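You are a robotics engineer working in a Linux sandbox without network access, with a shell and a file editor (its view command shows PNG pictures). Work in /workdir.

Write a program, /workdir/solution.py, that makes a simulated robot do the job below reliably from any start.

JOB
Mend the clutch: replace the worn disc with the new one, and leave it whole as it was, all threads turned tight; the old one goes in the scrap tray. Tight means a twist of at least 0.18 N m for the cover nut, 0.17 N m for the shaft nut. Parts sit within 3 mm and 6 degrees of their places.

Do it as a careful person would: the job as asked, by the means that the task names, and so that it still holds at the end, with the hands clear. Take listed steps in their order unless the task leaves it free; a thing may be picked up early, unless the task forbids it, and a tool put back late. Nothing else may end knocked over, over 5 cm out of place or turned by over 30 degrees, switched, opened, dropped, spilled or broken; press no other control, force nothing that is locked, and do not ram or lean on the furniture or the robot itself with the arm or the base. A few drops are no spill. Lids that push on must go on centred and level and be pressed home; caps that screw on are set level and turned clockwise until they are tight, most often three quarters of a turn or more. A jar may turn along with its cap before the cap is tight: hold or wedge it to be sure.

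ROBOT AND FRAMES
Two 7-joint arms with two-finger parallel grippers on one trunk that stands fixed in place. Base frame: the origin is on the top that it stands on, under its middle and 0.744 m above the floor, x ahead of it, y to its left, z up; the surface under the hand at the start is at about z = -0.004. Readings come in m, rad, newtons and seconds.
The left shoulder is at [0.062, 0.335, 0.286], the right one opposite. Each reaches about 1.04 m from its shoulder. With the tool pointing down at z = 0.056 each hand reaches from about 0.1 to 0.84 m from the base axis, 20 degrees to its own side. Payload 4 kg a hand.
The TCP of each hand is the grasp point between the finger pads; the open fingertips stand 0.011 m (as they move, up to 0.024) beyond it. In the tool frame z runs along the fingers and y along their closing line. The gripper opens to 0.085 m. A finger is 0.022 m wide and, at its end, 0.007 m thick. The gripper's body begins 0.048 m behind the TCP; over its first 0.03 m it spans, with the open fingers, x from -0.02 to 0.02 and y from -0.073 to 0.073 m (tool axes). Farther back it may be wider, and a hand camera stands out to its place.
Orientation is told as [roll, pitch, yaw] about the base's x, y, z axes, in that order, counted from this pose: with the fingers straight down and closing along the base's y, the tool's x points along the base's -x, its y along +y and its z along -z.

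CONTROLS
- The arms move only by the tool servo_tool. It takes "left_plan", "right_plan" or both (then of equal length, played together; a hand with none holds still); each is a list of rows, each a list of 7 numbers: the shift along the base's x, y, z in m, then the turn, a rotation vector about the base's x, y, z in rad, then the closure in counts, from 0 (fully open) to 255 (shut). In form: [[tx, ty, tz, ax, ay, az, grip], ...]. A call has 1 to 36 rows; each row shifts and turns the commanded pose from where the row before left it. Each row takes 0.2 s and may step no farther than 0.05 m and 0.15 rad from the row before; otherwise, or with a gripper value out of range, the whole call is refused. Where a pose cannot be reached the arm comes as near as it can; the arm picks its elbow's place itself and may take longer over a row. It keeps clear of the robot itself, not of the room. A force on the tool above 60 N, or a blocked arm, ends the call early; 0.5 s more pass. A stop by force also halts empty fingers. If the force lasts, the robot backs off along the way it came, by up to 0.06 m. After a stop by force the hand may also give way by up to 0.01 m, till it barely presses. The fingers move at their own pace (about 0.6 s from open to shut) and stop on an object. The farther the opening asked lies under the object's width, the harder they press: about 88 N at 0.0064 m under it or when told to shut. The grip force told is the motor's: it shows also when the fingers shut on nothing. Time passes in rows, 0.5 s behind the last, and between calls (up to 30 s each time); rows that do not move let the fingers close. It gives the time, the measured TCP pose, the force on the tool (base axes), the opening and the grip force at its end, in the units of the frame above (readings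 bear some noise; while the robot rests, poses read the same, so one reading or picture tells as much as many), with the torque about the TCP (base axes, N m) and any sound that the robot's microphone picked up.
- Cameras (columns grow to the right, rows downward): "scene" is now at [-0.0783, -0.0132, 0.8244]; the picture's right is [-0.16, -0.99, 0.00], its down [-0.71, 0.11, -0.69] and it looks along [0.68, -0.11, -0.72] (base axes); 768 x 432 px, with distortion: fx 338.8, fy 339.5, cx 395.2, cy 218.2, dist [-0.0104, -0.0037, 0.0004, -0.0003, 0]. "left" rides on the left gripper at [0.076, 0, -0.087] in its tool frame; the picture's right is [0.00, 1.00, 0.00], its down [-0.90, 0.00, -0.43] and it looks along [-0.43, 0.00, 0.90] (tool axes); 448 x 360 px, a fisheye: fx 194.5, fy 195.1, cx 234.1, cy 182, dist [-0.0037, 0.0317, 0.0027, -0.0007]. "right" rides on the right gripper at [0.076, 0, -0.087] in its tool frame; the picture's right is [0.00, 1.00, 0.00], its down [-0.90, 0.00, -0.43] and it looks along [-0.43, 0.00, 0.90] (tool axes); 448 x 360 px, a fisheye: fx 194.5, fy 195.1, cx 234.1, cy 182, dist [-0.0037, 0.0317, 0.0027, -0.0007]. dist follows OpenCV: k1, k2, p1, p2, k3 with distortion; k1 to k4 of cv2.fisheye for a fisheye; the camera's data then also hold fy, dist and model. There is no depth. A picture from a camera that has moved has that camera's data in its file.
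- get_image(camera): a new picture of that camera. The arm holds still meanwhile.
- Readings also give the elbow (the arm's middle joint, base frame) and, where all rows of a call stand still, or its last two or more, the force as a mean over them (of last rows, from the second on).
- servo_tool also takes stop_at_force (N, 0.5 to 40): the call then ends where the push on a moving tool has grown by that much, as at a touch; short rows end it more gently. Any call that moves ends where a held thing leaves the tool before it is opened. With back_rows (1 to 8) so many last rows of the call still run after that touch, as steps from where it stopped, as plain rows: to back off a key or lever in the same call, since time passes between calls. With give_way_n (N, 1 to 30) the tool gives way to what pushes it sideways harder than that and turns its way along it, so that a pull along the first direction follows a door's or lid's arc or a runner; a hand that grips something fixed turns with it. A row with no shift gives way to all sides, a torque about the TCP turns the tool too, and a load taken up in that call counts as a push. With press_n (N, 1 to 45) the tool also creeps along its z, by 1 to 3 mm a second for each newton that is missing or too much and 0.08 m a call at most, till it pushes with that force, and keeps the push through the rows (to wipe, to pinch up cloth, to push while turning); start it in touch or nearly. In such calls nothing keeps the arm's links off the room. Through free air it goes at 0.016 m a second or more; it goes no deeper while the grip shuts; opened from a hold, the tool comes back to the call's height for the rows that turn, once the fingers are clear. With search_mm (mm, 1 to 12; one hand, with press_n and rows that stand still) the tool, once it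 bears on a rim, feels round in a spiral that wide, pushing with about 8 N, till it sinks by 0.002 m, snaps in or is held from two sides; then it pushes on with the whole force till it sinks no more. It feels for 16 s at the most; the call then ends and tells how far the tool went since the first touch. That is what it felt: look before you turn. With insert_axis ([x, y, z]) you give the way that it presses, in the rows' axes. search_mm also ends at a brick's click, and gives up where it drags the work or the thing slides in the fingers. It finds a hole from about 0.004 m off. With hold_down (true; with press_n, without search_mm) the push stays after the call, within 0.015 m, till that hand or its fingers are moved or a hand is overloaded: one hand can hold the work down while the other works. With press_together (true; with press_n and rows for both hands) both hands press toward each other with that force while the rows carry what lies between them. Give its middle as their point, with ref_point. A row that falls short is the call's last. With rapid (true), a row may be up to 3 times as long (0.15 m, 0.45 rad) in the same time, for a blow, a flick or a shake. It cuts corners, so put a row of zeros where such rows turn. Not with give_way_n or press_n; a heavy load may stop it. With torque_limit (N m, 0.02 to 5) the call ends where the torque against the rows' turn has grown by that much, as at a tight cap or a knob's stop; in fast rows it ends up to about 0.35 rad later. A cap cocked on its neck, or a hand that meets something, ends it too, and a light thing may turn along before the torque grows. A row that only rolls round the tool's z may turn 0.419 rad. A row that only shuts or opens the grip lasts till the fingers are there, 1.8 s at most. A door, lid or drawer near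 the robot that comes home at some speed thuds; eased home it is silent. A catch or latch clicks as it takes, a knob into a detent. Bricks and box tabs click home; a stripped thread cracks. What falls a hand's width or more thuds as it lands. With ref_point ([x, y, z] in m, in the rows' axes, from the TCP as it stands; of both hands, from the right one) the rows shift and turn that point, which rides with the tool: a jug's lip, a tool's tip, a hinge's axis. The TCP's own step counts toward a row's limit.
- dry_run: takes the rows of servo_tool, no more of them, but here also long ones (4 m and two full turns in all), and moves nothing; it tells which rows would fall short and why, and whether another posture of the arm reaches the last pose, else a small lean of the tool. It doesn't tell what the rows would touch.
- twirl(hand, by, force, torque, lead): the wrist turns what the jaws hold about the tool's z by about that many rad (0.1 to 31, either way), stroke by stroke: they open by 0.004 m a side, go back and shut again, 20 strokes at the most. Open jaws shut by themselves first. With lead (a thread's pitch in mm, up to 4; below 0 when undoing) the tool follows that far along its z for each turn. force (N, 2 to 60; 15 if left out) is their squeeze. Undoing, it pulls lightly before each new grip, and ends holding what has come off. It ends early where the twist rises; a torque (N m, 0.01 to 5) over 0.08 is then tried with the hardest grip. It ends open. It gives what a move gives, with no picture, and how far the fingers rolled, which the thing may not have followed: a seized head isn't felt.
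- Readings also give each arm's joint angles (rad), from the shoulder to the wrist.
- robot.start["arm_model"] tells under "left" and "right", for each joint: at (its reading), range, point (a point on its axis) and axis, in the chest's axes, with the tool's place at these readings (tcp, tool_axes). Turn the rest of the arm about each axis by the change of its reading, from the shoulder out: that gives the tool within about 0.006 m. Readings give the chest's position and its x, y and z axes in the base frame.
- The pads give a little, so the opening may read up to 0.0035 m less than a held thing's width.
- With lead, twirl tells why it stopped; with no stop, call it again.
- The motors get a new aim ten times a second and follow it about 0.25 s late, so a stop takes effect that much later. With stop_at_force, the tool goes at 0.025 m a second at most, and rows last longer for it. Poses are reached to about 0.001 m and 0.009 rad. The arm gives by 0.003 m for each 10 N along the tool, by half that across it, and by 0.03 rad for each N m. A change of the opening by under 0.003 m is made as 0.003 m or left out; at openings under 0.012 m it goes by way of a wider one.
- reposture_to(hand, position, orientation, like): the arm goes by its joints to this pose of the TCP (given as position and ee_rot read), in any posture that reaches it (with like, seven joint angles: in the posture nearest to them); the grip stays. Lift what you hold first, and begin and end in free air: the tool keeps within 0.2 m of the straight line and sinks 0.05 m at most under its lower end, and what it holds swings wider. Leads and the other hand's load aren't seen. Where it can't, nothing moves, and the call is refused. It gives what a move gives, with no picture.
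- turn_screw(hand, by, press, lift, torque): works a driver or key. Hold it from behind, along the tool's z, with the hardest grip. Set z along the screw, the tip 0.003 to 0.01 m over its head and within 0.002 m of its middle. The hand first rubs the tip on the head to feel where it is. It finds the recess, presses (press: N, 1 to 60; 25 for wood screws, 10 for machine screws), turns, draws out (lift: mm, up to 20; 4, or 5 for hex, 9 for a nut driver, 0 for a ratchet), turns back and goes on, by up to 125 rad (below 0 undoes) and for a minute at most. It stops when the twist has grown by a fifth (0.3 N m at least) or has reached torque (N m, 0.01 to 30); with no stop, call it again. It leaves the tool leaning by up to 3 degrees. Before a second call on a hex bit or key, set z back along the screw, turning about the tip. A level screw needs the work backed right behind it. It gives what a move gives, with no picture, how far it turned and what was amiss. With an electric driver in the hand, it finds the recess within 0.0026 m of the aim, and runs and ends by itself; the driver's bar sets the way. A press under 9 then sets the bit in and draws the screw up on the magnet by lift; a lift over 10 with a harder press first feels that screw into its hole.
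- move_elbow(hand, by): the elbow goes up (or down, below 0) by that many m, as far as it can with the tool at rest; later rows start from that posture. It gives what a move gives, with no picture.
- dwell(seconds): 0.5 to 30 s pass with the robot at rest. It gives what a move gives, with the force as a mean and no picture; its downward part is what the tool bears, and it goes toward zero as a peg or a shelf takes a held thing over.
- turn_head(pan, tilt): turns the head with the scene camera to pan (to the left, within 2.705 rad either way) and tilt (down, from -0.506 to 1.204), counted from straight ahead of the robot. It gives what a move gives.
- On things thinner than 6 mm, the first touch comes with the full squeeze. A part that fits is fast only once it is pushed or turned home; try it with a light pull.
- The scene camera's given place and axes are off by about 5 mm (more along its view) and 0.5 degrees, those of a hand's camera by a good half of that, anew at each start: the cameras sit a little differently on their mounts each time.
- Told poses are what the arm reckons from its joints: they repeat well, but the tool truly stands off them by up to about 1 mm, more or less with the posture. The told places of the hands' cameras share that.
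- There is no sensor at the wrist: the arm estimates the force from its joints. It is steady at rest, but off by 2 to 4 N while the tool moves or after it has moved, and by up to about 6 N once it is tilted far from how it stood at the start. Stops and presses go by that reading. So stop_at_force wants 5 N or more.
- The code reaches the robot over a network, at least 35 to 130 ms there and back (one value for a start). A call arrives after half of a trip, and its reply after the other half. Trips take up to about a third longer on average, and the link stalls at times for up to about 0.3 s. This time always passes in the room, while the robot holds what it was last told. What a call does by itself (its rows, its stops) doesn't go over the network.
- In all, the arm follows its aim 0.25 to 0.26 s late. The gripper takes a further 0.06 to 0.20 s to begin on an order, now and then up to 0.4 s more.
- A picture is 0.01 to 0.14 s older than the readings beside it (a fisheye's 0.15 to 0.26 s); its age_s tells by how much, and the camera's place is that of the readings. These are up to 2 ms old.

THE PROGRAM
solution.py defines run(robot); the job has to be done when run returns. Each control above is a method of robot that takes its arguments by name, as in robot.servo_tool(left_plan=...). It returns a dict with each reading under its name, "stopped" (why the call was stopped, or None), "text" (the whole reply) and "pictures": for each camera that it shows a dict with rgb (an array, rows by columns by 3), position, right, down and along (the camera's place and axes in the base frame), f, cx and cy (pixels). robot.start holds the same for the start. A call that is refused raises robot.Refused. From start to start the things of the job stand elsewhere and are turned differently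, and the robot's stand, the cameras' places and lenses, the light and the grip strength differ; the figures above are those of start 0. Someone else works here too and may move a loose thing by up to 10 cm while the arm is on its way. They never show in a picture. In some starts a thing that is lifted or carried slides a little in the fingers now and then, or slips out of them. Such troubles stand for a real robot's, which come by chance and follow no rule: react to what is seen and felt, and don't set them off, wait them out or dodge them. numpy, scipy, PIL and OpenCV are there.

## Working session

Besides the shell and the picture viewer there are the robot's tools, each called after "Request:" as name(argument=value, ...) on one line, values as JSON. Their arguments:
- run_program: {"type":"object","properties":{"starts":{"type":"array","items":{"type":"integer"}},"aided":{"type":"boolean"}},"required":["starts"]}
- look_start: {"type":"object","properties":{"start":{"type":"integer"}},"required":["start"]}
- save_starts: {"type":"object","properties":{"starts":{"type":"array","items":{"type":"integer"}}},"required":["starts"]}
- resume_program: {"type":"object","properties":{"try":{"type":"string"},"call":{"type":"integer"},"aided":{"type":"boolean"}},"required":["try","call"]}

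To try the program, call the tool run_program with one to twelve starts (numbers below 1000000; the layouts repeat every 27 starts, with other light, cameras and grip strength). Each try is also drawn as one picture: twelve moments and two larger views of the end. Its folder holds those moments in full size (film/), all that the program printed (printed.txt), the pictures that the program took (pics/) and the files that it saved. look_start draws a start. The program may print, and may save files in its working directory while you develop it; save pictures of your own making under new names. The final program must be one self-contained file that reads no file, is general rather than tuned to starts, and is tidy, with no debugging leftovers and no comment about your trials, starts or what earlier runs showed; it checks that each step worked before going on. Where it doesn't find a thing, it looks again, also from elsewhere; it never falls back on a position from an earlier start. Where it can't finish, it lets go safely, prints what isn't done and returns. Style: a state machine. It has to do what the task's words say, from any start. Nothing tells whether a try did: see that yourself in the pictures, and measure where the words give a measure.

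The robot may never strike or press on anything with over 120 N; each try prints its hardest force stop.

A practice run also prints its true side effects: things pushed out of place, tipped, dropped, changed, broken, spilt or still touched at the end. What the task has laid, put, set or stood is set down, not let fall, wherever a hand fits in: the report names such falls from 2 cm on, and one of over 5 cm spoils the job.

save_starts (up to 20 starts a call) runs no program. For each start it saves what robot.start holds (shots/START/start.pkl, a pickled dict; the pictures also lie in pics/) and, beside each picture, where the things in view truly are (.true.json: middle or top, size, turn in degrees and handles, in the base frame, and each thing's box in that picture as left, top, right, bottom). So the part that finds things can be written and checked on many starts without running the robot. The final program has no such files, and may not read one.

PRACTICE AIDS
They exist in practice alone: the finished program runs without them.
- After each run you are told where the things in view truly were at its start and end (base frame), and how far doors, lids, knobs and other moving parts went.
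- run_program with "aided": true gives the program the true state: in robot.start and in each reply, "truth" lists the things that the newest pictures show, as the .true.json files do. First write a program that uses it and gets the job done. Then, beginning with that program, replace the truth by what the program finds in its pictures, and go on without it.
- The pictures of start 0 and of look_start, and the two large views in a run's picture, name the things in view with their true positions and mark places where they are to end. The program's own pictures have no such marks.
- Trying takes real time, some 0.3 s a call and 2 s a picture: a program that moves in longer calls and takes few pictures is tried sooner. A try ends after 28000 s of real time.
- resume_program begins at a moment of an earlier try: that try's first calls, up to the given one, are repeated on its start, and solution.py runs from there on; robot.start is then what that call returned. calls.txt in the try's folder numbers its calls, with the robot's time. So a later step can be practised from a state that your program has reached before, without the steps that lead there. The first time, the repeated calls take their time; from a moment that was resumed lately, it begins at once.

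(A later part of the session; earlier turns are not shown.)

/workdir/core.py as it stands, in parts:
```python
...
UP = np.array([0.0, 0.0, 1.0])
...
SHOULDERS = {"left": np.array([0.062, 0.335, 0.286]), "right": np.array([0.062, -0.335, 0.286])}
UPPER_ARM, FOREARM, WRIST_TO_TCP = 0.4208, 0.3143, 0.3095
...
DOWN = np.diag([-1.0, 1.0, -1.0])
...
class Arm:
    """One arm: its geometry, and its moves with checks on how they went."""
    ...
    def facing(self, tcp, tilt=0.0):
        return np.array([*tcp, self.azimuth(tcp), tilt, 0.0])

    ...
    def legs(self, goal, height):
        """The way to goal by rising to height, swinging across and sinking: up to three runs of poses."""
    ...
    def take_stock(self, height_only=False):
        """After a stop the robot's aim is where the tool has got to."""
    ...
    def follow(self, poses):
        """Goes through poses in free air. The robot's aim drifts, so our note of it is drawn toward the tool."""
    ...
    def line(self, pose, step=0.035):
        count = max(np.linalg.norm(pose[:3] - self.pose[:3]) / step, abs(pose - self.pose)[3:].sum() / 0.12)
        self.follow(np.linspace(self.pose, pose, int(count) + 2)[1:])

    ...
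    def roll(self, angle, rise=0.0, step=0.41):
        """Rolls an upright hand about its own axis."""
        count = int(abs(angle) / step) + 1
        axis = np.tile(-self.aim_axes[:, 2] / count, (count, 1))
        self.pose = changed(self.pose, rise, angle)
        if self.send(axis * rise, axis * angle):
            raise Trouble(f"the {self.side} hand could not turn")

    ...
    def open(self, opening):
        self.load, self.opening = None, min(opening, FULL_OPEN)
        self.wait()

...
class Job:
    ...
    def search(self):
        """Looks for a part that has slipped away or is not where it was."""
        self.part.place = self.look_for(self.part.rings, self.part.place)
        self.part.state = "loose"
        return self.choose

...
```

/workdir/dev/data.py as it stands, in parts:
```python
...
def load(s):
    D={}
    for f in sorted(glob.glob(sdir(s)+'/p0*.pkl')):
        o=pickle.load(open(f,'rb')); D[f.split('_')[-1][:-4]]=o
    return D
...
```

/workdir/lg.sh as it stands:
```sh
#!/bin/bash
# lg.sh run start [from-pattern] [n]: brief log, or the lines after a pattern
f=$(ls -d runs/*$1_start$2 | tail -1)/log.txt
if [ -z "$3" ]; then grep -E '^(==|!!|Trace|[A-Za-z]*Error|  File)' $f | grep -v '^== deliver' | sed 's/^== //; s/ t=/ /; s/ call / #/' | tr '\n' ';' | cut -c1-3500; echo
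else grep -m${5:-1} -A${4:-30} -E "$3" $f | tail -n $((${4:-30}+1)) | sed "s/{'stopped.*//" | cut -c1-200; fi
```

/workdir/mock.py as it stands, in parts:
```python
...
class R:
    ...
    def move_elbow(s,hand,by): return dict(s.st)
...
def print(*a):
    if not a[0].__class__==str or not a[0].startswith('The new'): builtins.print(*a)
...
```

View /workdir/v/a.png

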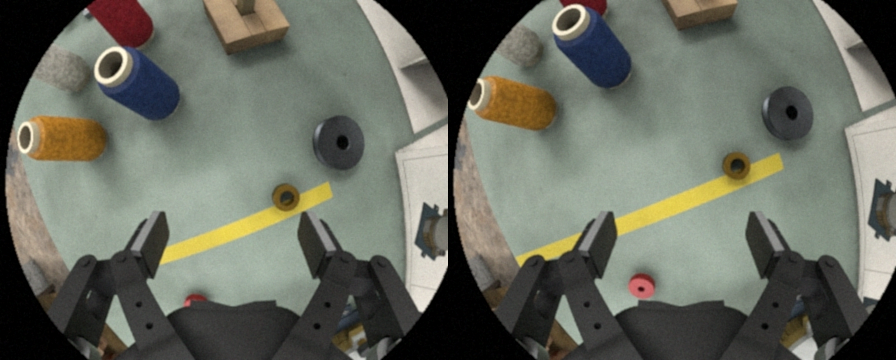

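```bash
cd /workdir && python3 - <<'E'
import pickle
st,rec=pickle.load(open('/workdir/runs/017_start43/rec.pkl','rb'))
for i in (846,848,849):
    n,k,o=rec[i]; print(i+1,o['left_joint angles'],o['left_elbow'],o['left_ee_rot'],o['stopped']); 
print([l for l in o['text'].split('\n') if not l.startswith(('left','right','chest','head'))]); print(len(k['left_plan']))
E
grep -c 'slipped' runs/01[4-7]*/log.txt | tr '\n' ' '; echo; ./lg.sh 017 45 '^== pick_up shaft nut' 50
```

```text
847 [-2.752, -1.117, -2.436, 0.892, -1.061, 0.915, 0.859] [0.4049, 0.1699, 0.467] [-0.002, 0.539, 2.632] None
849 [-2.894, -0.892, -2.316, 0.281, -0.946, 1.56, 0.44] [0.3759, 0.2329, 0.5459] [-0.002, 0.541, 2.625] None
850 [-3.058, -0.867, -1.562, 0.761, -1.351, 1.703, 0.644] [0.383, 0.291, 0.5531] [-0.005, 0.461, -3.067] None
['time_s: 1549.4']
29
runs/014_start0/log.txt:0 runs/014_start1/log.txt:0 runs/014_start7/log.txt:0 runs/015_start0/log.txt:2 runs/015_start7/log.txt:0 runs/015_start9/log.txt:0 runs/016_start0/log.txt:0 runs/016_start12/log.txt:0 runs/016_start2/log.txt:0 runs/016_start25/log.txt:0 runs/016_start3/log.txt:0 runs/016_start7/log.txt:0 runs/017_start28/log.txt:0 runs/017_start29/log.txt:0 runs/017_start30/log.txt:0 runs/017_start32/log.txt:0 runs/017_start37/log.txt:0 runs/017_start39/log.txt:0 runs/017_start40/log.txt:0 runs/017_start42/log.txt:0 runs/017_start43/log.txt:0 runs/017_start45/log.txt:1 runs/017_start48/log.txt:0 runs/017_start52/log.txt:0 
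== pick_up shaft nut t=1240 call 704
  .. route (0.002, 'right', 0.0, None)
#705 r > [678.5 -308.0 179.1] F2,-0,-3 Tz0.01 w85.1 g0 T[661 -648 0] y-159 t0
#706 r z25.1 > [677.9 -308.0 204.8] F2,-1,-1 Tz0.10 w84.9 g0
#707 r [-16.3 -339.5 -0.3] r-0.52 > [662.1 -647.0 203.6] F1,-1,-1 Tz0.09 w84.9 g0
#708 r z-121.6 > [662.1 -647.4 83.3] F-1,-0,-1 Tz0.12 w85.1 g0
#709 r > [662.0 -647.3 82.8] F-2,0,-1 Tz0.08 w84.9 g0
#710 pic 54 right
  .. match_rings [660.1 -645.2 -0.2] 1.20
  .. find [661.7 -647.3 -0.2]
#711 r > [662.0 -647.3 82.8] F-2,0,-0 Tz0.07 w48.1 g0
#712 r z-39.7 > [662.3 -647.2 42.3] F3,-0,1 Tz0.16 w48.1 g0
#713 r z-15.8 stop_a=7.0> [661.6 -646.9 27.0] F1,0,0 Tz0.09 w48.1 g0
#714 r > [661.6 -646.9 27.4] F1,0,0 Tz0.08 w48.1 g0
#715 r z0.4 r-1.57 > [662.0 -647.2 27.8] F-0,0,0 Tz0.00 w48.1 g0
#716 r > [661.7 -647.1 27.8] F-0,0,1 Tz0.03 w31.3 g40
#717 r > [661.7 -647.1 27.8] F-0,0,1 Tz0.03 w47.1 g0
#718 r z-0.2 r1.57 > [661.7 -647.6 27.8] F1,-2,-1 Tz0.02 w47.1 g0
#719 r > [661.6 -647.6 27.7] F0,-2,-1 Tz0.04 w31.3 g41 T[661 -648 0] y-158 t0
  .. centre_on [661.5 -647.5 27.3] from [661.7 -647.3 27.3]
#720 r > [661.6 -647.6 27.7] F0,-2,-1 Tz0.04 w31.3 g40
#721 pic 55 right
  .. seen_in_hand [-0.4 0.0 27.9] offset [-0.2 -0.1 27.9]
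#722 r z19.8 > [662.1 -646.9 47.6] F1,-1,-2 Tz-0.01 w31.3 g40 T[661 -648 20] y-158 t0
== deliver shaft nut t=1264 call 722
  .. route (0.0, 'right', 0.0, None)
== fit shaft nut t=1264 call 722
#723 r z158.4 > [661.8 -646.4 206.6] F1,-1,0 Tz0.05 w31.3 g40 T[661 -647 179] y-159 t0
#724 r [19.6 339.5 -0.4] r0.53 > [694.4 -475.7 205.6] F1,0,-1 Tz0.03 w23.9 g0 T[630 -677 0] y90 t180 stopped in row 5: the held thing left the tool {'heard': 'thud'}
!! fit shaft nut: it slipped out of the fingers
== recover shaft nut t=1266 call 724
#725 r > [694.2 -475.9 206.0] F1,-0,-0 Tz0.06 w43.2 g0
#726 r z30.0 > [693.9 -475.7 235.7] F1,-1,-1 Tz0.03 w43.2 g0
#727 r > [693.9 -475.7 235.6] F1,-1,-1 Tz0.03 w43.2 g0
== search shaft nut t=1270 call 727
#728 r > [693.9 -475.7 235.6] F1,-1,-1 Tz0.03 w85.1 g0
#729 r [-30.5 6.8 124.4] > [664.2 -468.5 360.4] F1,0,-2 Tz0.00 w85.1 g0
#730 r [30.6 -6.9 -0.2] r-0.01 > [694.7 -475.8 359.5] F0,-0,-3 Tz0.06 w85.1 g0
#731 r > [694.8 -475.8 359.7] F0,0,-3 Tz0.05 w85.1 g0
#732 pic 56 right
  .. match_rings [784.4 -190.7 -0.2] 0.82
#733 r > [694.8 -475.8 359.6] F1,-0,-3 Tz0.06 w85.1 g0
#734 r [-0.1 150.0 0.2] r0.23 > [693.8 -324.9 360.1] F2,2,-0 Tz0.01 w85.1 g0
#735 r > [694.1 -325.4 360.2] F3,2,-1 Tz-0.04 w85.1 g0
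#736 pic 57 right
  .. match_rings [784.4 -190.7 -0.2] 0.82
== pick_up shaft nut t=1278 call 736
  .. route (0.044, 'right', 0.2, '[681.3 -507.6 -0.2]')
#737 r > [694.2 -325.7 360.2] F3,2,-1 Tz-0.05 w85.1 g0
#738 r [27.1 124.3 -0.0] r0.71 > [721.5 -202.0 360.0] F2,0,-2 Tz0.10 w85.1 g0
#739 r [61.7 9.6 -276.0] > [783.3 -191.8 84.0] F-0,0,-1 Tz0.10 w85.1 g0
```

```bash
cd /workdir && cat > elb.py <<'E'
"""elbow deviation from elbow-up, per state"""
import pickle,glob,sys,re
exec(open('/workdir/core.py').read())
def dev(h,o):
    p=np.array(o[h+'_position']); A=Rotation.from_euler('xyz',o[h+'_ee_rot']).as_matrix()@DOWN
    w=p-WRIST_TO_TCP*A[:,2]-SHOULDERS[h]; e=np.array(o[h+'_elbow'])-SHOULDERS[h]; a=w/np.linalg.norm(w)
    u=UP-a*a[2]; u/=np.linalg.norm(u); v=np.cross(a,u)
    return np.degrees(np.arctan2(e@v,e@u)), e@v
if __name__=='__main__':
  for f in sorted(sum([glob.glob(f'runs/{a}*/rec.pkl') for a in sys.argv[1:2]],[])):
    st,rec=pickle.load(open(f,'rb'))
    states=[(int(m[2]),m[1]) for m in re.finditer(r'^== (.*) t=\d+ call (\d+)',open(f[:-7]+'log.txt').read(),re.M)]
    out=[]; last={'left':0,'right':0}; mx={'left':0,'right':0}
    for i,(n,k,o) in enumerate(rec):
        if n!='servo_tool' or i<8: continue
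        h='left' if 'left_plan' in k else 'right'; d,l=dev(h,o); S=[x for cc,x in states if cc<=i][-1]; mx[h]=max(mx[h],abs(d))
        if abs(d-last[h])>12: out.append('%s#%d %s %.0f q2=%.1f'%(h[0],i+1,S,d,o[h+'_joint angles'][1])); last[h]=d
    print(f.split('/')[1],{h:int(v) for h,v in mx.items()},'; '.join(out[:int(sys.argv[2]) if len(sys.argv)>2 else 0]))
E
python3 elb.py 017 7; python3 - <<'E'
import pickle
st,rec=pickle.load(open('/workdir/runs/017_start43/rec.pkl','rb'))
for h in ('left','right'):
    m=st['arm_model'][h]; print(h,[j['range'] for j in m['joints']] if 'joints' in m else m.keys())
E
```

```text
017_start28 {'left': 34, 'right': 74} l#15 survey  -17 q2=0.5; l#21 survey  -3 q2=0.1; l#24 survey  33 q2=-0.5; l#28 survey  -0 q2=0.0; r#29 survey  -12 q2=-0.3; r#33 survey  17 q2=0.5; r#39 survey  3 q2=0.1
017_start29 {'left': 38, 'right': 83} l#15 survey  -17 q2=0.5; l#21 survey  -3 q2=0.1; l#24 survey  33 q2=-0.5; l#28 survey  -0 q2=0.0; r#33 survey  17 q2=0.5; r#39 survey  3 q2=0.1; r#42 survey  -33 q2=-0.5
017_start30 {'left': 73, 'right': 82} l#11 survey  13 q2=-0.3; l#15 survey  -17 q2=0.5; l#21 survey  -3 q2=0.1; l#24 survey  33 q2=-0.5; l#28 survey  -0 q2=0.0; r#29 survey  -12 q2=-0.3; r#33 survey  17 q2=0.5
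017_start32 {'left': 34, 'right': 81} l#15 survey  -13 q2=0.5; l#24 survey  29 q2=-0.5; l#28 survey  0 q2=0.0; r#33 survey  17 q2=0.5; r#39 survey  3 q2=0.1; r#42 survey  -33 q2=-0.5; r#46 survey  0 q2=0.0
017_start37 {'left': 29, 'right': 73} l#15 survey  -13 q2=0.5; l#24 survey  29 q2=-0.5; l#28 survey  0 q2=0.0; r#29 survey  -13 q2=-0.3; r#33 survey  17 q2=0.5; r#39 survey  3 q2=0.1; r#42 survey  -33 q2=-0.5
017_start39 {'left': 74, 'right': 75} l#18 survey  -17 q2=0.6; l#21 survey  -2 q2=0.0; l#24 survey  27 q2=-0.5; l#28 survey  0 q2=0.0; r#36 survey  18 q2=0.6; r#39 survey  2 q2=0.0; r#42 survey  -27 q2=-0.5
017_start40 {'left': 31, 'right': 82} l#15 survey  -14 q2=0.5; l#24 survey  30 q2=-0.5; l#28 survey  -0 q2=0.0; r#29 survey  -16 q2=-0.3; r#33 survey  21 q2=0.5; r#39 survey  4 q2=0.1; r#42 survey  -36 q2=-0.5
017_start42 {'left': 73, 'right': 75} l#11 survey  12 q2=-0.3; l#15 survey  -17 q2=0.5; l#21 survey  -3 q2=0.1; l#24 survey  33 q2=-0.5; l#28 survey  -0 q2=0.0; r#29 survey  -12 q2=-0.3; r#33 survey  17 q2=0.5
017_start43 {'left': 75, 'right': 82} l#18 survey  -17 q2=0.6; l#21 survey  -2 q2=0.0; l#24 survey  26 q2=-0.5; l#28 survey  0 q2=0.0; r#29 survey  -13 q2=-0.3; r#33 survey  17 q2=0.5; r#39 survey  3 q2=0.1
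017_start45 {'left': 28, 'right': 72} l#15 survey  -13 q2=0.5; l#24 survey  27 q2=-0.5; l#28 survey  0 q2=0.0; r#29 survey  -13 q2=-0.3; r#33 survey  17 q2=0.5; r#39 survey  3 q2=0.1; r#42 survey  -33 q2=-0.5
017_start48 {'left': 92, 'right': 34} l#15 survey  -12 q2=0.5; l#24 survey  27 q2=-0.5; l#28 survey  0 q2=0.0; r#29 survey  -12 q2=-0.3; r#33 survey  17 q2=0.5; r#39 survey  3 q2=0.1; r#42 survey  -33 q2=-0.5
017_start52 {'left': 31, 'right': 91} l#15 survey  -15 q2=0.5; l#21 survey  -2 q2=0.0; l#24 survey  30 q2=-0.5; l#28 survey  -0 q2=0.0; r#33 survey  13 q2=0.5; r#42 survey  -29 q2=-0.5; r#46 survey  0 q2=0.0
left dict_keys(['at', 'range', 'point', 'axis', 'slides', 'tcp', 'tool_axes'])
right dict_keys(['at', 'range', 'point', 'axis', 'slides', 'tcp', 'tool_axes'])
```

```bash
cd /workdir && cat > elb2.py <<'E'
import sys
__name__='x'; exec(open('elb.py').read())
ims=[]
for r in sys.argv[1:]:
    f=glob.glob(f'runs/{r}/rec.pkl')[0]; st,rec=pickle.load(open(f,'rb'))
    states=[(int(m[2]),m[1]) for m in re.finditer(r'^== (.*) t=\d+ call (\d+)',open(f[:-7]+'log.txt').read(),re.M)]
    im=np.full((260,1300,3),255,np.uint8); k=1290/min(len(rec),1000)
    for y in(-90,-45,0,45,90): cv2.line(im,(0,110-y),(1300,110-y),(200,200,200))
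    for j,(c,s) in enumerate([x for x in states if not x[1].startswith('deliver')]):
        cv2.line(im,(int(c*k),0),(int(c*k),260),(225,225,225)); cv2.putText(im,s[:3]+' '+''.join(w[:2] for w in s.split()[1:]),(int(c*k),215+j%4*13),0,.35,(0,0,0))
    for i,(n,kk,o) in enumerate(rec):
        if n!='servo_tool' or i<8: continue
        h='left' if 'left_plan' in kk else 'right'; cv2.circle(im,(int(i*k),int(110-dev(h,o)[0])),1,(255,0,0) if h=='left' else (0,0,255),-1)
    cv2.putText(im,r,(5,12),0,.4,(0,0,0)); ims.append(im)
cv2.imwrite('v/a.png',np.vstack(ims))
print({h:st['arm_model'][h]['range'] for h in('left','right')}) if 'arm_model' in st else 0
E
python3 elb2.py 017_start43 017_start52 017_start37
```

```text
{'left': [[-3.05433, 3.05433], [-2.19911, 2.19911], [-3.05433, 3.05433], [0.03491, 2.53073], [-3.05433, 3.05433], [-2.04204, 2.04204], [-3.05433, 3.05433]], 'right': [[-3.05433, 3.05433], [-2.19911, 2.19911], [-3.05433, 3.05433], [0.03491, 2.53073], [-3.05433, 3.05433], [-2.04204, 2.04204], [-3.05433, 3.05433]]}
```

View /workdir/v/a.png

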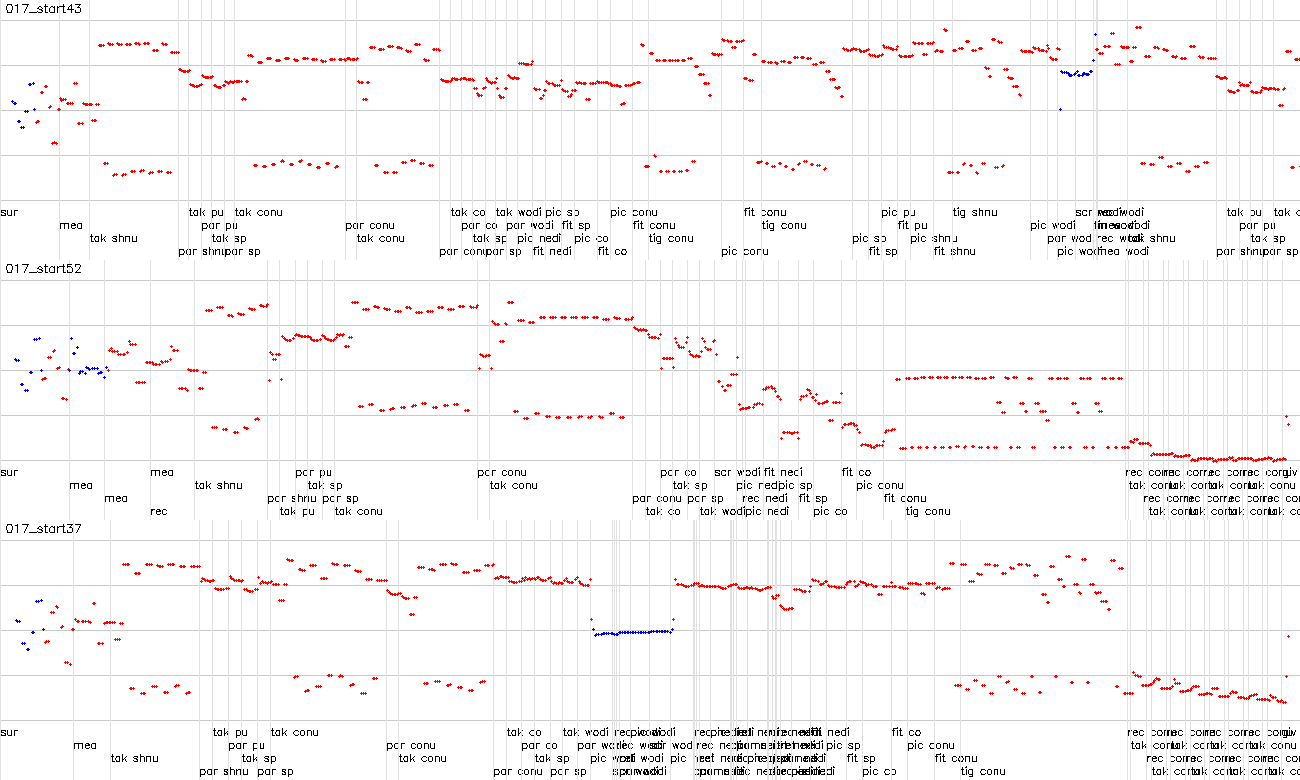

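```bash
cd /workdir && grep -m3 -n '^== ' runs/017_start43/log.txt; ./lg.sh 017 43 '^== measure' 4; cat > dev/exp2.py <<'E'

def dev(h,o):
    p=np.array(o[h+'_position']); A=Rotation.from_euler('xyz',o[h+'_ee_rot']).as_matrix()@DOWN
    w=p-WRIST_TO_TCP*A[:,2]-SHOULDERS[h]; e=np.array(o[h+'_elbow'])-SHOULDERS[h]; a=w/np.linalg.norm(w)
    u=UP-a*a[2]; u/=np.linalg.norm(u); v=np.cross(a,u)
    return '%d(q7 %.2f)' % (np.degrees(np.arctan2(e@v,e@u)), o[h+'_joint angles'][6])
def run(robot):
    arm = Arm(robot, 'right'); arm.pose = arm.facing(arm.tcp, 0.3); arm.take_stock()
    for leg in arm.legs(arm.facing([0.66, -0.245, 0.2]), 0.42): arm.follow(leg)
    def up():
        t = arm.reply['time_s']; d = dev('right', arm.reply); p = arm.tcp
        arm.reply = robot.move_elbow(hand='right', by=0.2)
        print('   up', d, '->', dev('right', arm.reply), 't %.1f' % (arm.reply['time_s'] - t), arm.reply['stopped'], (1000 * (arm.tcp - p)).round(1))
    for step in (0.41, 0.2, 0.12):
        for lim in (1.6, 2.2, 2.6, 2.9):
            out = []; t = arm.reply['time_s']
            for goal in (lim, -lim, lim, -lim, 0):
                arm.roll(goal - arm.pose[5], step=step); out.append(dev('right', arm.reply))
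            print(step, lim, *out, 't %.1f' % (arm.reply['time_s'] - t))
            try: up()
            except robot.Refused as e: print('refused', e)
    print(arm.reply['text'][-300:])
E
cat core.py dev/exp2.py > solution.py
```

```text
1:== survey  t=0 call 0
51:== measure  t=71 call 46
89:== take_off shaft nut t=114 call 69
== measure  t=71 call 46
#47 r > [214.4 -726.2 419.6] F1,-2,-2 Tz0.00 w85.1 g0
#48 r [448.1 480.3 0.2] r1.35 > [661.9 -245.2 420.3] F3,-0,-2 Tz0.14 w85.1 g0
#49 r z-216.2 > [662.0 -246.3 203.8] F1,-1,-2 Tz0.13 w85.1 g0
#50 r > [662.0 -246.7 204.0] F1,-2,-2 Tz0.13 w85.1 g0
```

Request:
resume_program(try="017_start43", call=46)

```text
start 43: the program ran to its end; ended at 410 s after 84 calls; force stops 0; side effects: none; picture: runs/019_start43/film.png
truly, at the start (base frame, m): new disc middle [0.767, -0.022, 0.01], turned 85.0 degrees; clutch cover middle [0.671, -0.244, 0.071], turned 87.0 degrees; belt pulley middle [0.671, -0.244, 0.116], turned 87.0 degrees; cover nut middle [0.667, -0.322, 0.064], turned -109.0 degrees; cover nut middle [0.675, -0.165, 0.064], turned 87.0 degrees; shaft nut middle [0.671, -0.244, 0.134], turned 87.0 degrees; leaflet middle [0.454, -0.303, 0.134], turned 87.0 degrees; leaflet middle [0.549, 0.133, 0.134], turned -93.0 degrees; tension nut middle [0.29, -0.301, 0.016], turned -93.0 degrees; tension nut middle [0.293, -0.239, 0.016], turned -93.0 degrees; tension nut middle [0.296, -0.177, 0.016], turned -93.0 degrees; beehive spring middle [0.228, -0.298, 0.018], turned -93.0 degrees; beehive spring middle [0.231, -0.236, 0.018], turned -93.0 degrees; beehive spring middle [0.234, -0.174, 0.018], turned -93.0 degrees; spring board middle [0.231, -0.236, 0.004], turned -93.0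 degrees; seat bush middle [0.166, -0.295, 0.013], turned -93.0 degrees
truly, at the end (base frame, m): new disc middle [0.767, -0.022, 0.01], turned 85.0 degrees; clutch cover middle [0.671, -0.244, 0.071], turned 87.0 degrees; belt pulley middle [0.671, -0.244, 0.116], turned 87.0 degrees; cover nut middle [0.667, -0.322, 0.064], turned -109.0 degrees; cover nut middle [0.675, -0.165, 0.064], turned 87.0 degrees; shaft nut middle [0.671, -0.244, 0.134], turned 87.0 degrees; scrap tray top [0.852, 0.132, 0.003], turned 87.0 degrees; leaflet middle [0.454, -0.303, 0.134], turned 87.0 degrees; tension nut middle [0.293, -0.239, 0.016], turned -93.0 degrees; tension nut middle [0.296, -0.177, 0.016], turned -93.0 degrees; leaflet middle [0.549, 0.133, 0.134], turned -93.0 degrees; tension nut middle [0.29, -0.301, 0.016], turned -93.0 degrees; leaflet middle [0.447, 0.619, 0.134], turned 87.0 degrees
0.41 1.6 55(q7 1.15) -57(q7 -1.11) 56(q7 1.15) -57(q7 -1.10) 0(q7 0.02) t 13.0
   up 0(q7 0.02) -> 0(q7 0.02) t 1.0 None [-1.1  1.2 -0.6]
0.41 2.2 46(q7 1.81) -49(q7 -1.75) 50(q7 1.78) -49(q7 -1.75) 32(q7 -0.28) t 18.6
   up 32(q7 -0.28) -> 6(q7 -0.04) t 1.9 None [-0.1  0.1  0.2]
0.41 2.6 52(q7 2.17) -54(q7 -2.12) 58(q7 2.13) -57(q7 -2.09) 39(q7 -0.34) t 22.8
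   up 39(q7 -0.34) -> 10(q7 -0.08) t 2.1 None [-0.1  0.4  0.3]
0.41 2.9 59(q7 2.43) -47(q7 -2.46) 63(q7 2.40) -50(q7 -2.44) 60(q7 -0.49) t 23.6
   up 60(q7 -0.49) -> 16(q7 -0.14) t 2.5 None [-0.4  0.8 -0.6]
0.2 1.6 31(q7 1.33) -1(q7 -1.57) 31(q7 1.33) 0(q7 -1.57) 15(q7 -0.13) t 18.6
   up 15(q7 -0.13) -> 7(q7 -0.05) t 1.3 None [ 0.  -0.2  0.2]
0.2 2.2 28(q7 1.95) -14(q7 -2.04) 29(q7 1.95) -15(q7 -2.03) 7(q7 -0.05) t 21.8
   up 7(q7 -0.05) -> 7(q7 -0.06) t 0.9 None [0.2 0.1 0.9]
0.2 2.6 32(q7 2.32) -18(q7 -2.40) 32(q7 2.32) -18(q7 -2.40) 6(q7 -0.04) t 25.2
   up 6(q7 -0.04) -> 6(q7 -0.04) t 0.9 None [-0.1  1.1  0.3]
0.2 2.9 35(q7 2.60) -22(q7 -2.67) 36(q7 2.60) -21(q7 -2.68) 6(q7 -0.04) t 26.6
   up 6(q7 -0.04) -> 6(q7 -0.04) t 1.0 None [0.  0.2 0.4]
0.12 1.6 22(q7 1.42) -9(q7 -1.49) 22(q7 1.41) -9(q7 -1.49) 7(q7 -0.05) t 25.0
   up 7(q7 -0.05) -> 7(q7 -0.05) t 0.9 None [0. 0. 0.]
0.12 2.2 28(q7 1.96) -14(q7 -2.03) 28(q7 1.95) -14(q7 -2.04) 6(q7 -0.04) t 34.9
   up 6(q7 -0.04) -> 6(q7 -0.04) t 1.0 None [0.  0.3 0.1]
0.12 2.6 32(q7 2.32) -18(q7 -2.40) 33(q7 2.31) -18(q7 -2.40) 6(q7 -0.04) t 40.2
   up 6(q7 -0.04) -> 6(q7 -0.05) t 1.0 None [0.  0.3 0. ]
0.12 2.9 35(q7 2.59) -21(q7 -2.67) 35(q7 2.60) -20(q7 -2.67) 6(q7 -0.04) t 44.6
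   up 6(q7 -0.04) -> 6(q7 -0.04) t 1.0 None [-0.1  0.3  0.1]
_joint angles: [0.08, 0.798, -0.133, 1.005, 0.098, 1.34, -0.04]
right_elbow: [0.36, -0.3111, 0.5801]
right hand out of reach, approached as far as the arm can: row 1
chest position: [0.0002, -0.0, 0.2858]
chest axes: [[1.0, 0.0, 0.0], [0.0, 1.0, 0.0], [0.0, 0.0, 1.0]]
head pan, tilt: [-0.002, 1.148]
```

```bash
cd /workdir
cat > why.py <<'E'
import pickle,glob,sys,re,numpy as np
for f in sorted(glob.glob(f'runs/{sys.argv[1]}*/rec.pkl')):
    L=open(f[:-7]+'log.txt').read().split('\n'); rec=None; k=0
    for i,l in enumerate(L):
        if l.startswith('!!') and re.search(sys.argv[2],l):
            if rec is None: rec=pickle.load(open(f,'rb'))[1]
            j=i-1
            while not L[j].startswith('#'): j-=1
            c=int(L[j].split()[0][1:]); h={'l':'left','r':'right'}.get(L[j].split()[1]); c-=sum('REFUSED' in x for x in L[:j]); o=rec[c-1][2]
            print(f.split('/')[1][4:],l[3:],'|',L[j][:170]); 
            if h: print('     q',np.round(o[h+'_joint angles'],1).tolist(),[x[:140] for x in o['text'].split('\n') if not re.match('(left|right)_|chest|head|time|stopped',x)])
            k+=1
            if k>=int(sys.argv[3]): break
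E
python3 why.py 017 'go on|nothing is felt' 7
```

```text
start37 scrap worn disc: the left arm could not go on | #382 l z35.9 > [812.1 -40.6 97.7] F-1,0,0 Tz-0.13 w29.6 g37 T[818 -45 63] y85 t1
     q [0.4, 1.2, -0.0, 0.6, 0.0, 0.9, -0.0] ["left joints allow a turn about the tool's z of: [3.316, -3.316]"]
start37 recover worn disc: the left arm could not go on | #383 l z30.0 > [809.2 -39.2 116.4] F-1,-1,-5 Tz0.21 w29.6 g37 T[815 -43 82] y85 t0
     q [0.4, 1.2, -0.0, 0.6, 0.0, 0.9, -0.0] ["left joints allow a turn about the tool's z of: [3.316, -3.316]"]
start37 park new disc: the right arm could not go on | #432 r z33.8 > [914.4 -158.4 95.1] F-1,-0,0 Tz-0.05 w29.2 g34 T[924 -157 61] y69 t1
     q [0.0, 1.3, -0.8, 0.7, 1.0, 0.8, -0.4] ["right joints allow a turn about the tool's z of: [3.142, -3.491]"]
start37 recover new disc: the right arm could not go on | #433 r z30.0 > [910.7 -157.6 112.4] F-1,0,-7 Tz0.08 w29.2 g33 T[920 -156 78] y69 t1
     q [0.0, 1.3, -0.8, 0.6, 1.0, 0.9, -0.3] ["right joints allow a turn about the tool's z of: [2.967, -3.316]"]
start37 park new disc: the right arm could not go on | #455 r z34.5 > [925.3 -406.8 95.5] F-0,-2,1 Tz0.09 w29.2 g33 T[935 -408 62] y53 t1
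     q [-0.3, 1.3, -0.8, 0.7, 1.0, 0.8, -0.4] ["right joints allow a turn about the tool's z of: [3.142, -3.491]"]
start37 recover new disc: the right arm could not go on | #456 r z30.0 > [923.9 -405.5 116.8] F-0,-1,-3 Tz-0.03 w29.2 g34 T[933 -407 83] y53 t0
     q [-0.3, 1.3, -0.8, 0.6, 1.0, 0.8, -0.3] ["right joints allow a turn about the tool's z of: [2.967, -3.491]"]
start37 park new disc: the right arm could not go on | #478 r z35.6 > [904.2 -506.0 94.5] F-1,-1,-1 Tz0.13 w29.2 g33 T[913 -508 61] y46 t0
     q [-0.4, 1.3, -0.8, 0.7, 1.0, 0.8, -0.4] ["right joints allow a turn about the tool's z of: [3.316, -3.491]"]
start43 finish worn disc: the left arm could not go on | #850 l [-582.3 581.1 -0.6] r1.71 > [714.4 504.1 419.9] F0,0,0 Tz-0.13 w85.1 g0
     q [-3.1, -0.9, -1.6, 0.8, -1.4, 1.7, 0.6] ['left hand out of reach, approached as far as the arm can: row 11 (row 11: joint 1 at its end (1 is at the shoulder); short by 0.033 m and 0.', "left joints allow a turn about the tool's z of: [2.443, -3.665]"]
start45 pick_up shaft nut: the right arm could not go on | #834 r z-1.3 r-1.57 > [780.8 -189.8 26.8] F0,-0,2 Tz-0.04 w47.1 g0
     q [0.2, 1.5, -0.1, 0.0, 0.1, 1.6, -1.6] ["right joints allow a turn about the tool's z of: [1.396, -4.538]", 'the right upper arm leant on something, up to 8 N']
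start52 measure: nothing is felt where it should be | #99 r z-41.3 stop_a=7.0> [262.8 260.4 148.3] F-1,-3,7 Tz-0.16 w44.1 g0
     q [1.2, 0.9, -0.1, 1.0, 0.1, 1.3, -0.1] ["right joints allow a turn about the tool's z of: [3.491, -3.491]"]
start52 pick_up new disc: the right arm could not go on | #488 r z-254.4 > [197.6 -158.5 88.0] F-2,-2,1 Tz0.14 w84.7 g0
     q [-1.2, -0.8, -2.1, 2.2, -0.4, 0.8, -1.9] ["right joints allow a turn about the tool's z of: [0.0, -5.76]", 'the right forearm leant on something, up to 4 N']
start52 give_up cover nut: the right arm could not go on | #848 r [-406.8 -388.2 -0.5] r-0.51 > [628.5 -385.4 418.9] F-2,1,-1 Tz-0.25 w30.4 g0
     q [-3.1, -0.8, -2.1, 0.4, -0.8, 2.1, -0.4] ['right hand out of reach, approached as far as the arm can: row 2 (row 2: joint 1, 6 at its end (1 is at the shoulder); short by 0.025 m and ', "right joints allow a turn about the tool's z of: [2.618, -3.316]"]
```

```bash
cd /workdir && ./lg.sh 017 37 '^== scrap worn' 16; python3 - <<'E'
import pickle,re,numpy as np
st,rec=pickle.load(open('/workdir/runs/017_start37/rec.pkl','rb'))
for c in range(377,384):
    n,k,o=rec[c-1]
    if n=='servo_tool': print(c,len(k['left_plan']),np.round(o['left_joint angles'],2),[x[:200] for x in o['text'].split('\n') if not re.match('(left|right)(_| joints)|chest|head|time|stopped',x)])
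E
./lg.sh 017 52 '^#97 ' 4;  ./lg.sh 017 52 '^#483 ' 7; grep -n 'feel_height' runs/017_start52/log.txt; grep 'size' runs/017_start52/log.txt
```

```text
== scrap worn disc t=701 call 381
#382 l z35.9 > [812.1 -40.6 97.7] F-1,0,0 Tz-0.13 w29.6 g37 T[818 -45 63] y85 t1
!! scrap worn disc: the left arm could not go on
== recover worn disc t=702 call 382
#383 l z30.0 > [809.2 -39.2 116.4] F-1,-1,-5 Tz0.21 w29.6 g37 T[815 -43 82] y85 t0
!! recover worn disc: the left arm could not go on
== recover worn disc t=704 call 383
#384 l z30.0 > [809.3 -39.4 146.5] F-1,-1,-5 Tz0.15 w29.6 g36 T[815 -43 112] y85 t0
#385 l > [809.5 -39.2 146.7] F-1,-1,-5 Tz0.15 w29.6 g37
== retake worn disc t=706 call 385
  .. parking_spot ('worn disc', '[791.8 54.6]')
== park worn disc t=706 call 385
#386 l [-24.7 96.5 -0.2] r0.10 > [784.4 56.8 146.5] F-1,-0,-5 Tz0.03 w29.6 g37 T[790 53 112] y91 t0
#387 l z-60.5 > [784.9 57.7 86.0] F-2,0,-5 Tz0.25 w29.6 g37 T[791 54 52] y90 t0
#388 l z-27.0 > [784.6 57.3 59.2] F-2,-0,-4 Tz0.22 w29.6 g36 T[791 54 25] y90 t0
#389 l z-40.0 stop_a=6> [785.1 56.8 31.3] F-1,-0,-4 Tz0.06 w29.6 g37 T[791 53 -3] y90 t0 stopped in row 8: TOUCH
#390 l > [785.0 57.7 31.5] F-2,-0,-1 Tz0.27 w43.9 g0 T[792 54 -3] y90 t0
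377 4 [ 0.45  1.26 -0.03  0.67  0.04  0.74 -0.01] []
378 1 [ 0.44  1.25 -0.04  0.68  0.04  0.74 -0.01] []
379 1 [ 0.44  1.25 -0.04  0.68  0.04  0.74 -0.01] []
381 2 [ 0.44  1.23 -0.04  0.67  0.04  0.78 -0.  ] []
382 1 [ 0.44  1.18 -0.04  0.62  0.04  0.85 -0.  ] []
383 2 [ 0.44  1.18 -0.04  0.57  0.04  0.94 -0.  ] []
#97 r z0.3 r2.10 > [262.5 260.2 232.1] F-1,0,1 Tz-0.21 w43.7 g0
#98 r z-47.6 > [263.3 259.9 184.6] F-0,-1,2 Tz0.04 w43.7 g0
#99 r z-41.3 stop_a=7.0> [262.8 260.4 148.3] F-1,-3,7 Tz-0.16 w44.1 g0
!! measure: nothing is felt where it should be
== recover  t=159 call 99
#483 r > [174.8 70.4 118.2] F-2,0,1 Tz0.00 w84.7 g0
#484 pic 37 right
  .. lies_in_tray True
== pick_up new disc t=849 call 484
  .. route (0.004, 'right', 0.47, None)
#485 r > [174.7 70.3 118.0] F-2,0,1 Tz-0.02 w84.7 g0 T[197 -173 0] y-34 t0
#486 r z225.0 > [174.4 70.8 343.2] F-3,-1,0 Tz-0.38 w84.7 g0
#487 r [23.1 -228.2 -0.1] r-2.59 > [197.1 -157.4 342.4] F-0,-2,1 Tz-0.04 w84.7 g0
151:  .. feel_height [-2.0]
  size 0.988 [262.6 260.1 1.9] [0.0 0.0 0.0 0.0 0.0 0.0] ['[254.8 339.0]', '[270.4 181.7]']
  size 0.992 [262.8 259.9 -0.6] [-4.4 0.4 -2.6 -0.4 4.0 -0.7] ['[255.2 338.9]', '[270.2 180.9]']
```

```bash
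cd /workdir && cat > ov.py <<'E'
import pickle,glob,sys,re,numpy as np,collections
D=collections.defaultdict(list)
for f in sorted(glob.glob(f'runs/{sys.argv[1]}*/rec.pkl')):
    rec=pickle.load(open(f,'rb'))[1]; prev=None
    for n,k,o in rec:
        if n=='get_image': continue
        if n=='servo_tool' and prev and len(k)==1 and not o['stopped'] and not prev['stopped'] and 'out of reach' not in o['text']:
            h='left' if 'left_plan' in k else 'right'; P=np.array(k[h+'_plan']); d=P[:,:3].sum(0); L=np.linalg.norm(P[-1,:3])
            if L>.004:
                e=np.array(o[h+'_position'])-prev[h+'_position']-d
                D[(min(len(P),5),int(L*100))].append(1000*e@P[-1,:3]/L)
        prev=o
for k in sorted(D): print('rows',k[0],'step cm',k[1],'n',len(D[k]),np.percentile(D[k],[0,5,50,95,100]).round(1))
E
python3 ov.py 017
```

```text
rows 1 step cm 0 n 120 [-4.8 -4.7 -4.2  0.2  0.7]
rows 1 step cm 1 n 104 [-1.4 -0.7  0.   0.7  0.9]
rows 1 step cm 2 n 293 [-2.1 -0.9 -0.   0.9  1.4]
rows 1 step cm 3 n 54 [-3.6 -2.6 -0.1  9.5 15.4]
rows 1 step cm 4 n 13 [-0.3 -0.   0.4  0.8  0.8]
rows 2 step cm 0 n 46 [-1.8 -1.2  0.1  1.   2.3]
rows 2 step cm 1 n 409 [-12.7  -1.    0.1   0.8  12.7]
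rows 2 step cm 2 n 117 [-1.3 -0.7  0.1  0.9  1.1]
rows 2 step cm 3 n 27 [-1.6 -1.5  0.   0.7  0.8]
rows 3 step cm 0 n 125 [-0.8 -0.5  0.3  2.8  3.4]
rows 3 step cm 1 n 21 [-0.4 -0.3  0.1  0.6  0.7]
rows 3 step cm 2 n 80 [-1.4 -1.1 -0.   0.9  1.2]
rows 3 step cm 3 n 202 [-5.5 -2.6 -0.1  0.9  1.7]
rows 4 step cm 0 n 1 [0.4 0.4 0.4 0.4 0.4]
rows 4 step cm 1 n 30 [-0.8 -0.6  0.1  0.8  0.9]
rows 4 step cm 2 n 18 [-1.3 -0.8 -0.1  0.7  1.1]
rows 4 step cm 3 n 237 [-1.7 -1.2 -0.1  1.1  1.6]
rows 5 step cm 0 n 29 [-0.8 -0.6 -0.   0.8  0.9]
rows 5 step cm 1 n 54 [-1.7 -0.9  0.1  0.9  1.3]
rows 5 step cm 2 n 80 [-1.3 -1.1 -0.1  0.9  1.4]
rows 5 step cm 3 n 673 [-2.6 -1.3 -0.   0.9  1.4]
```

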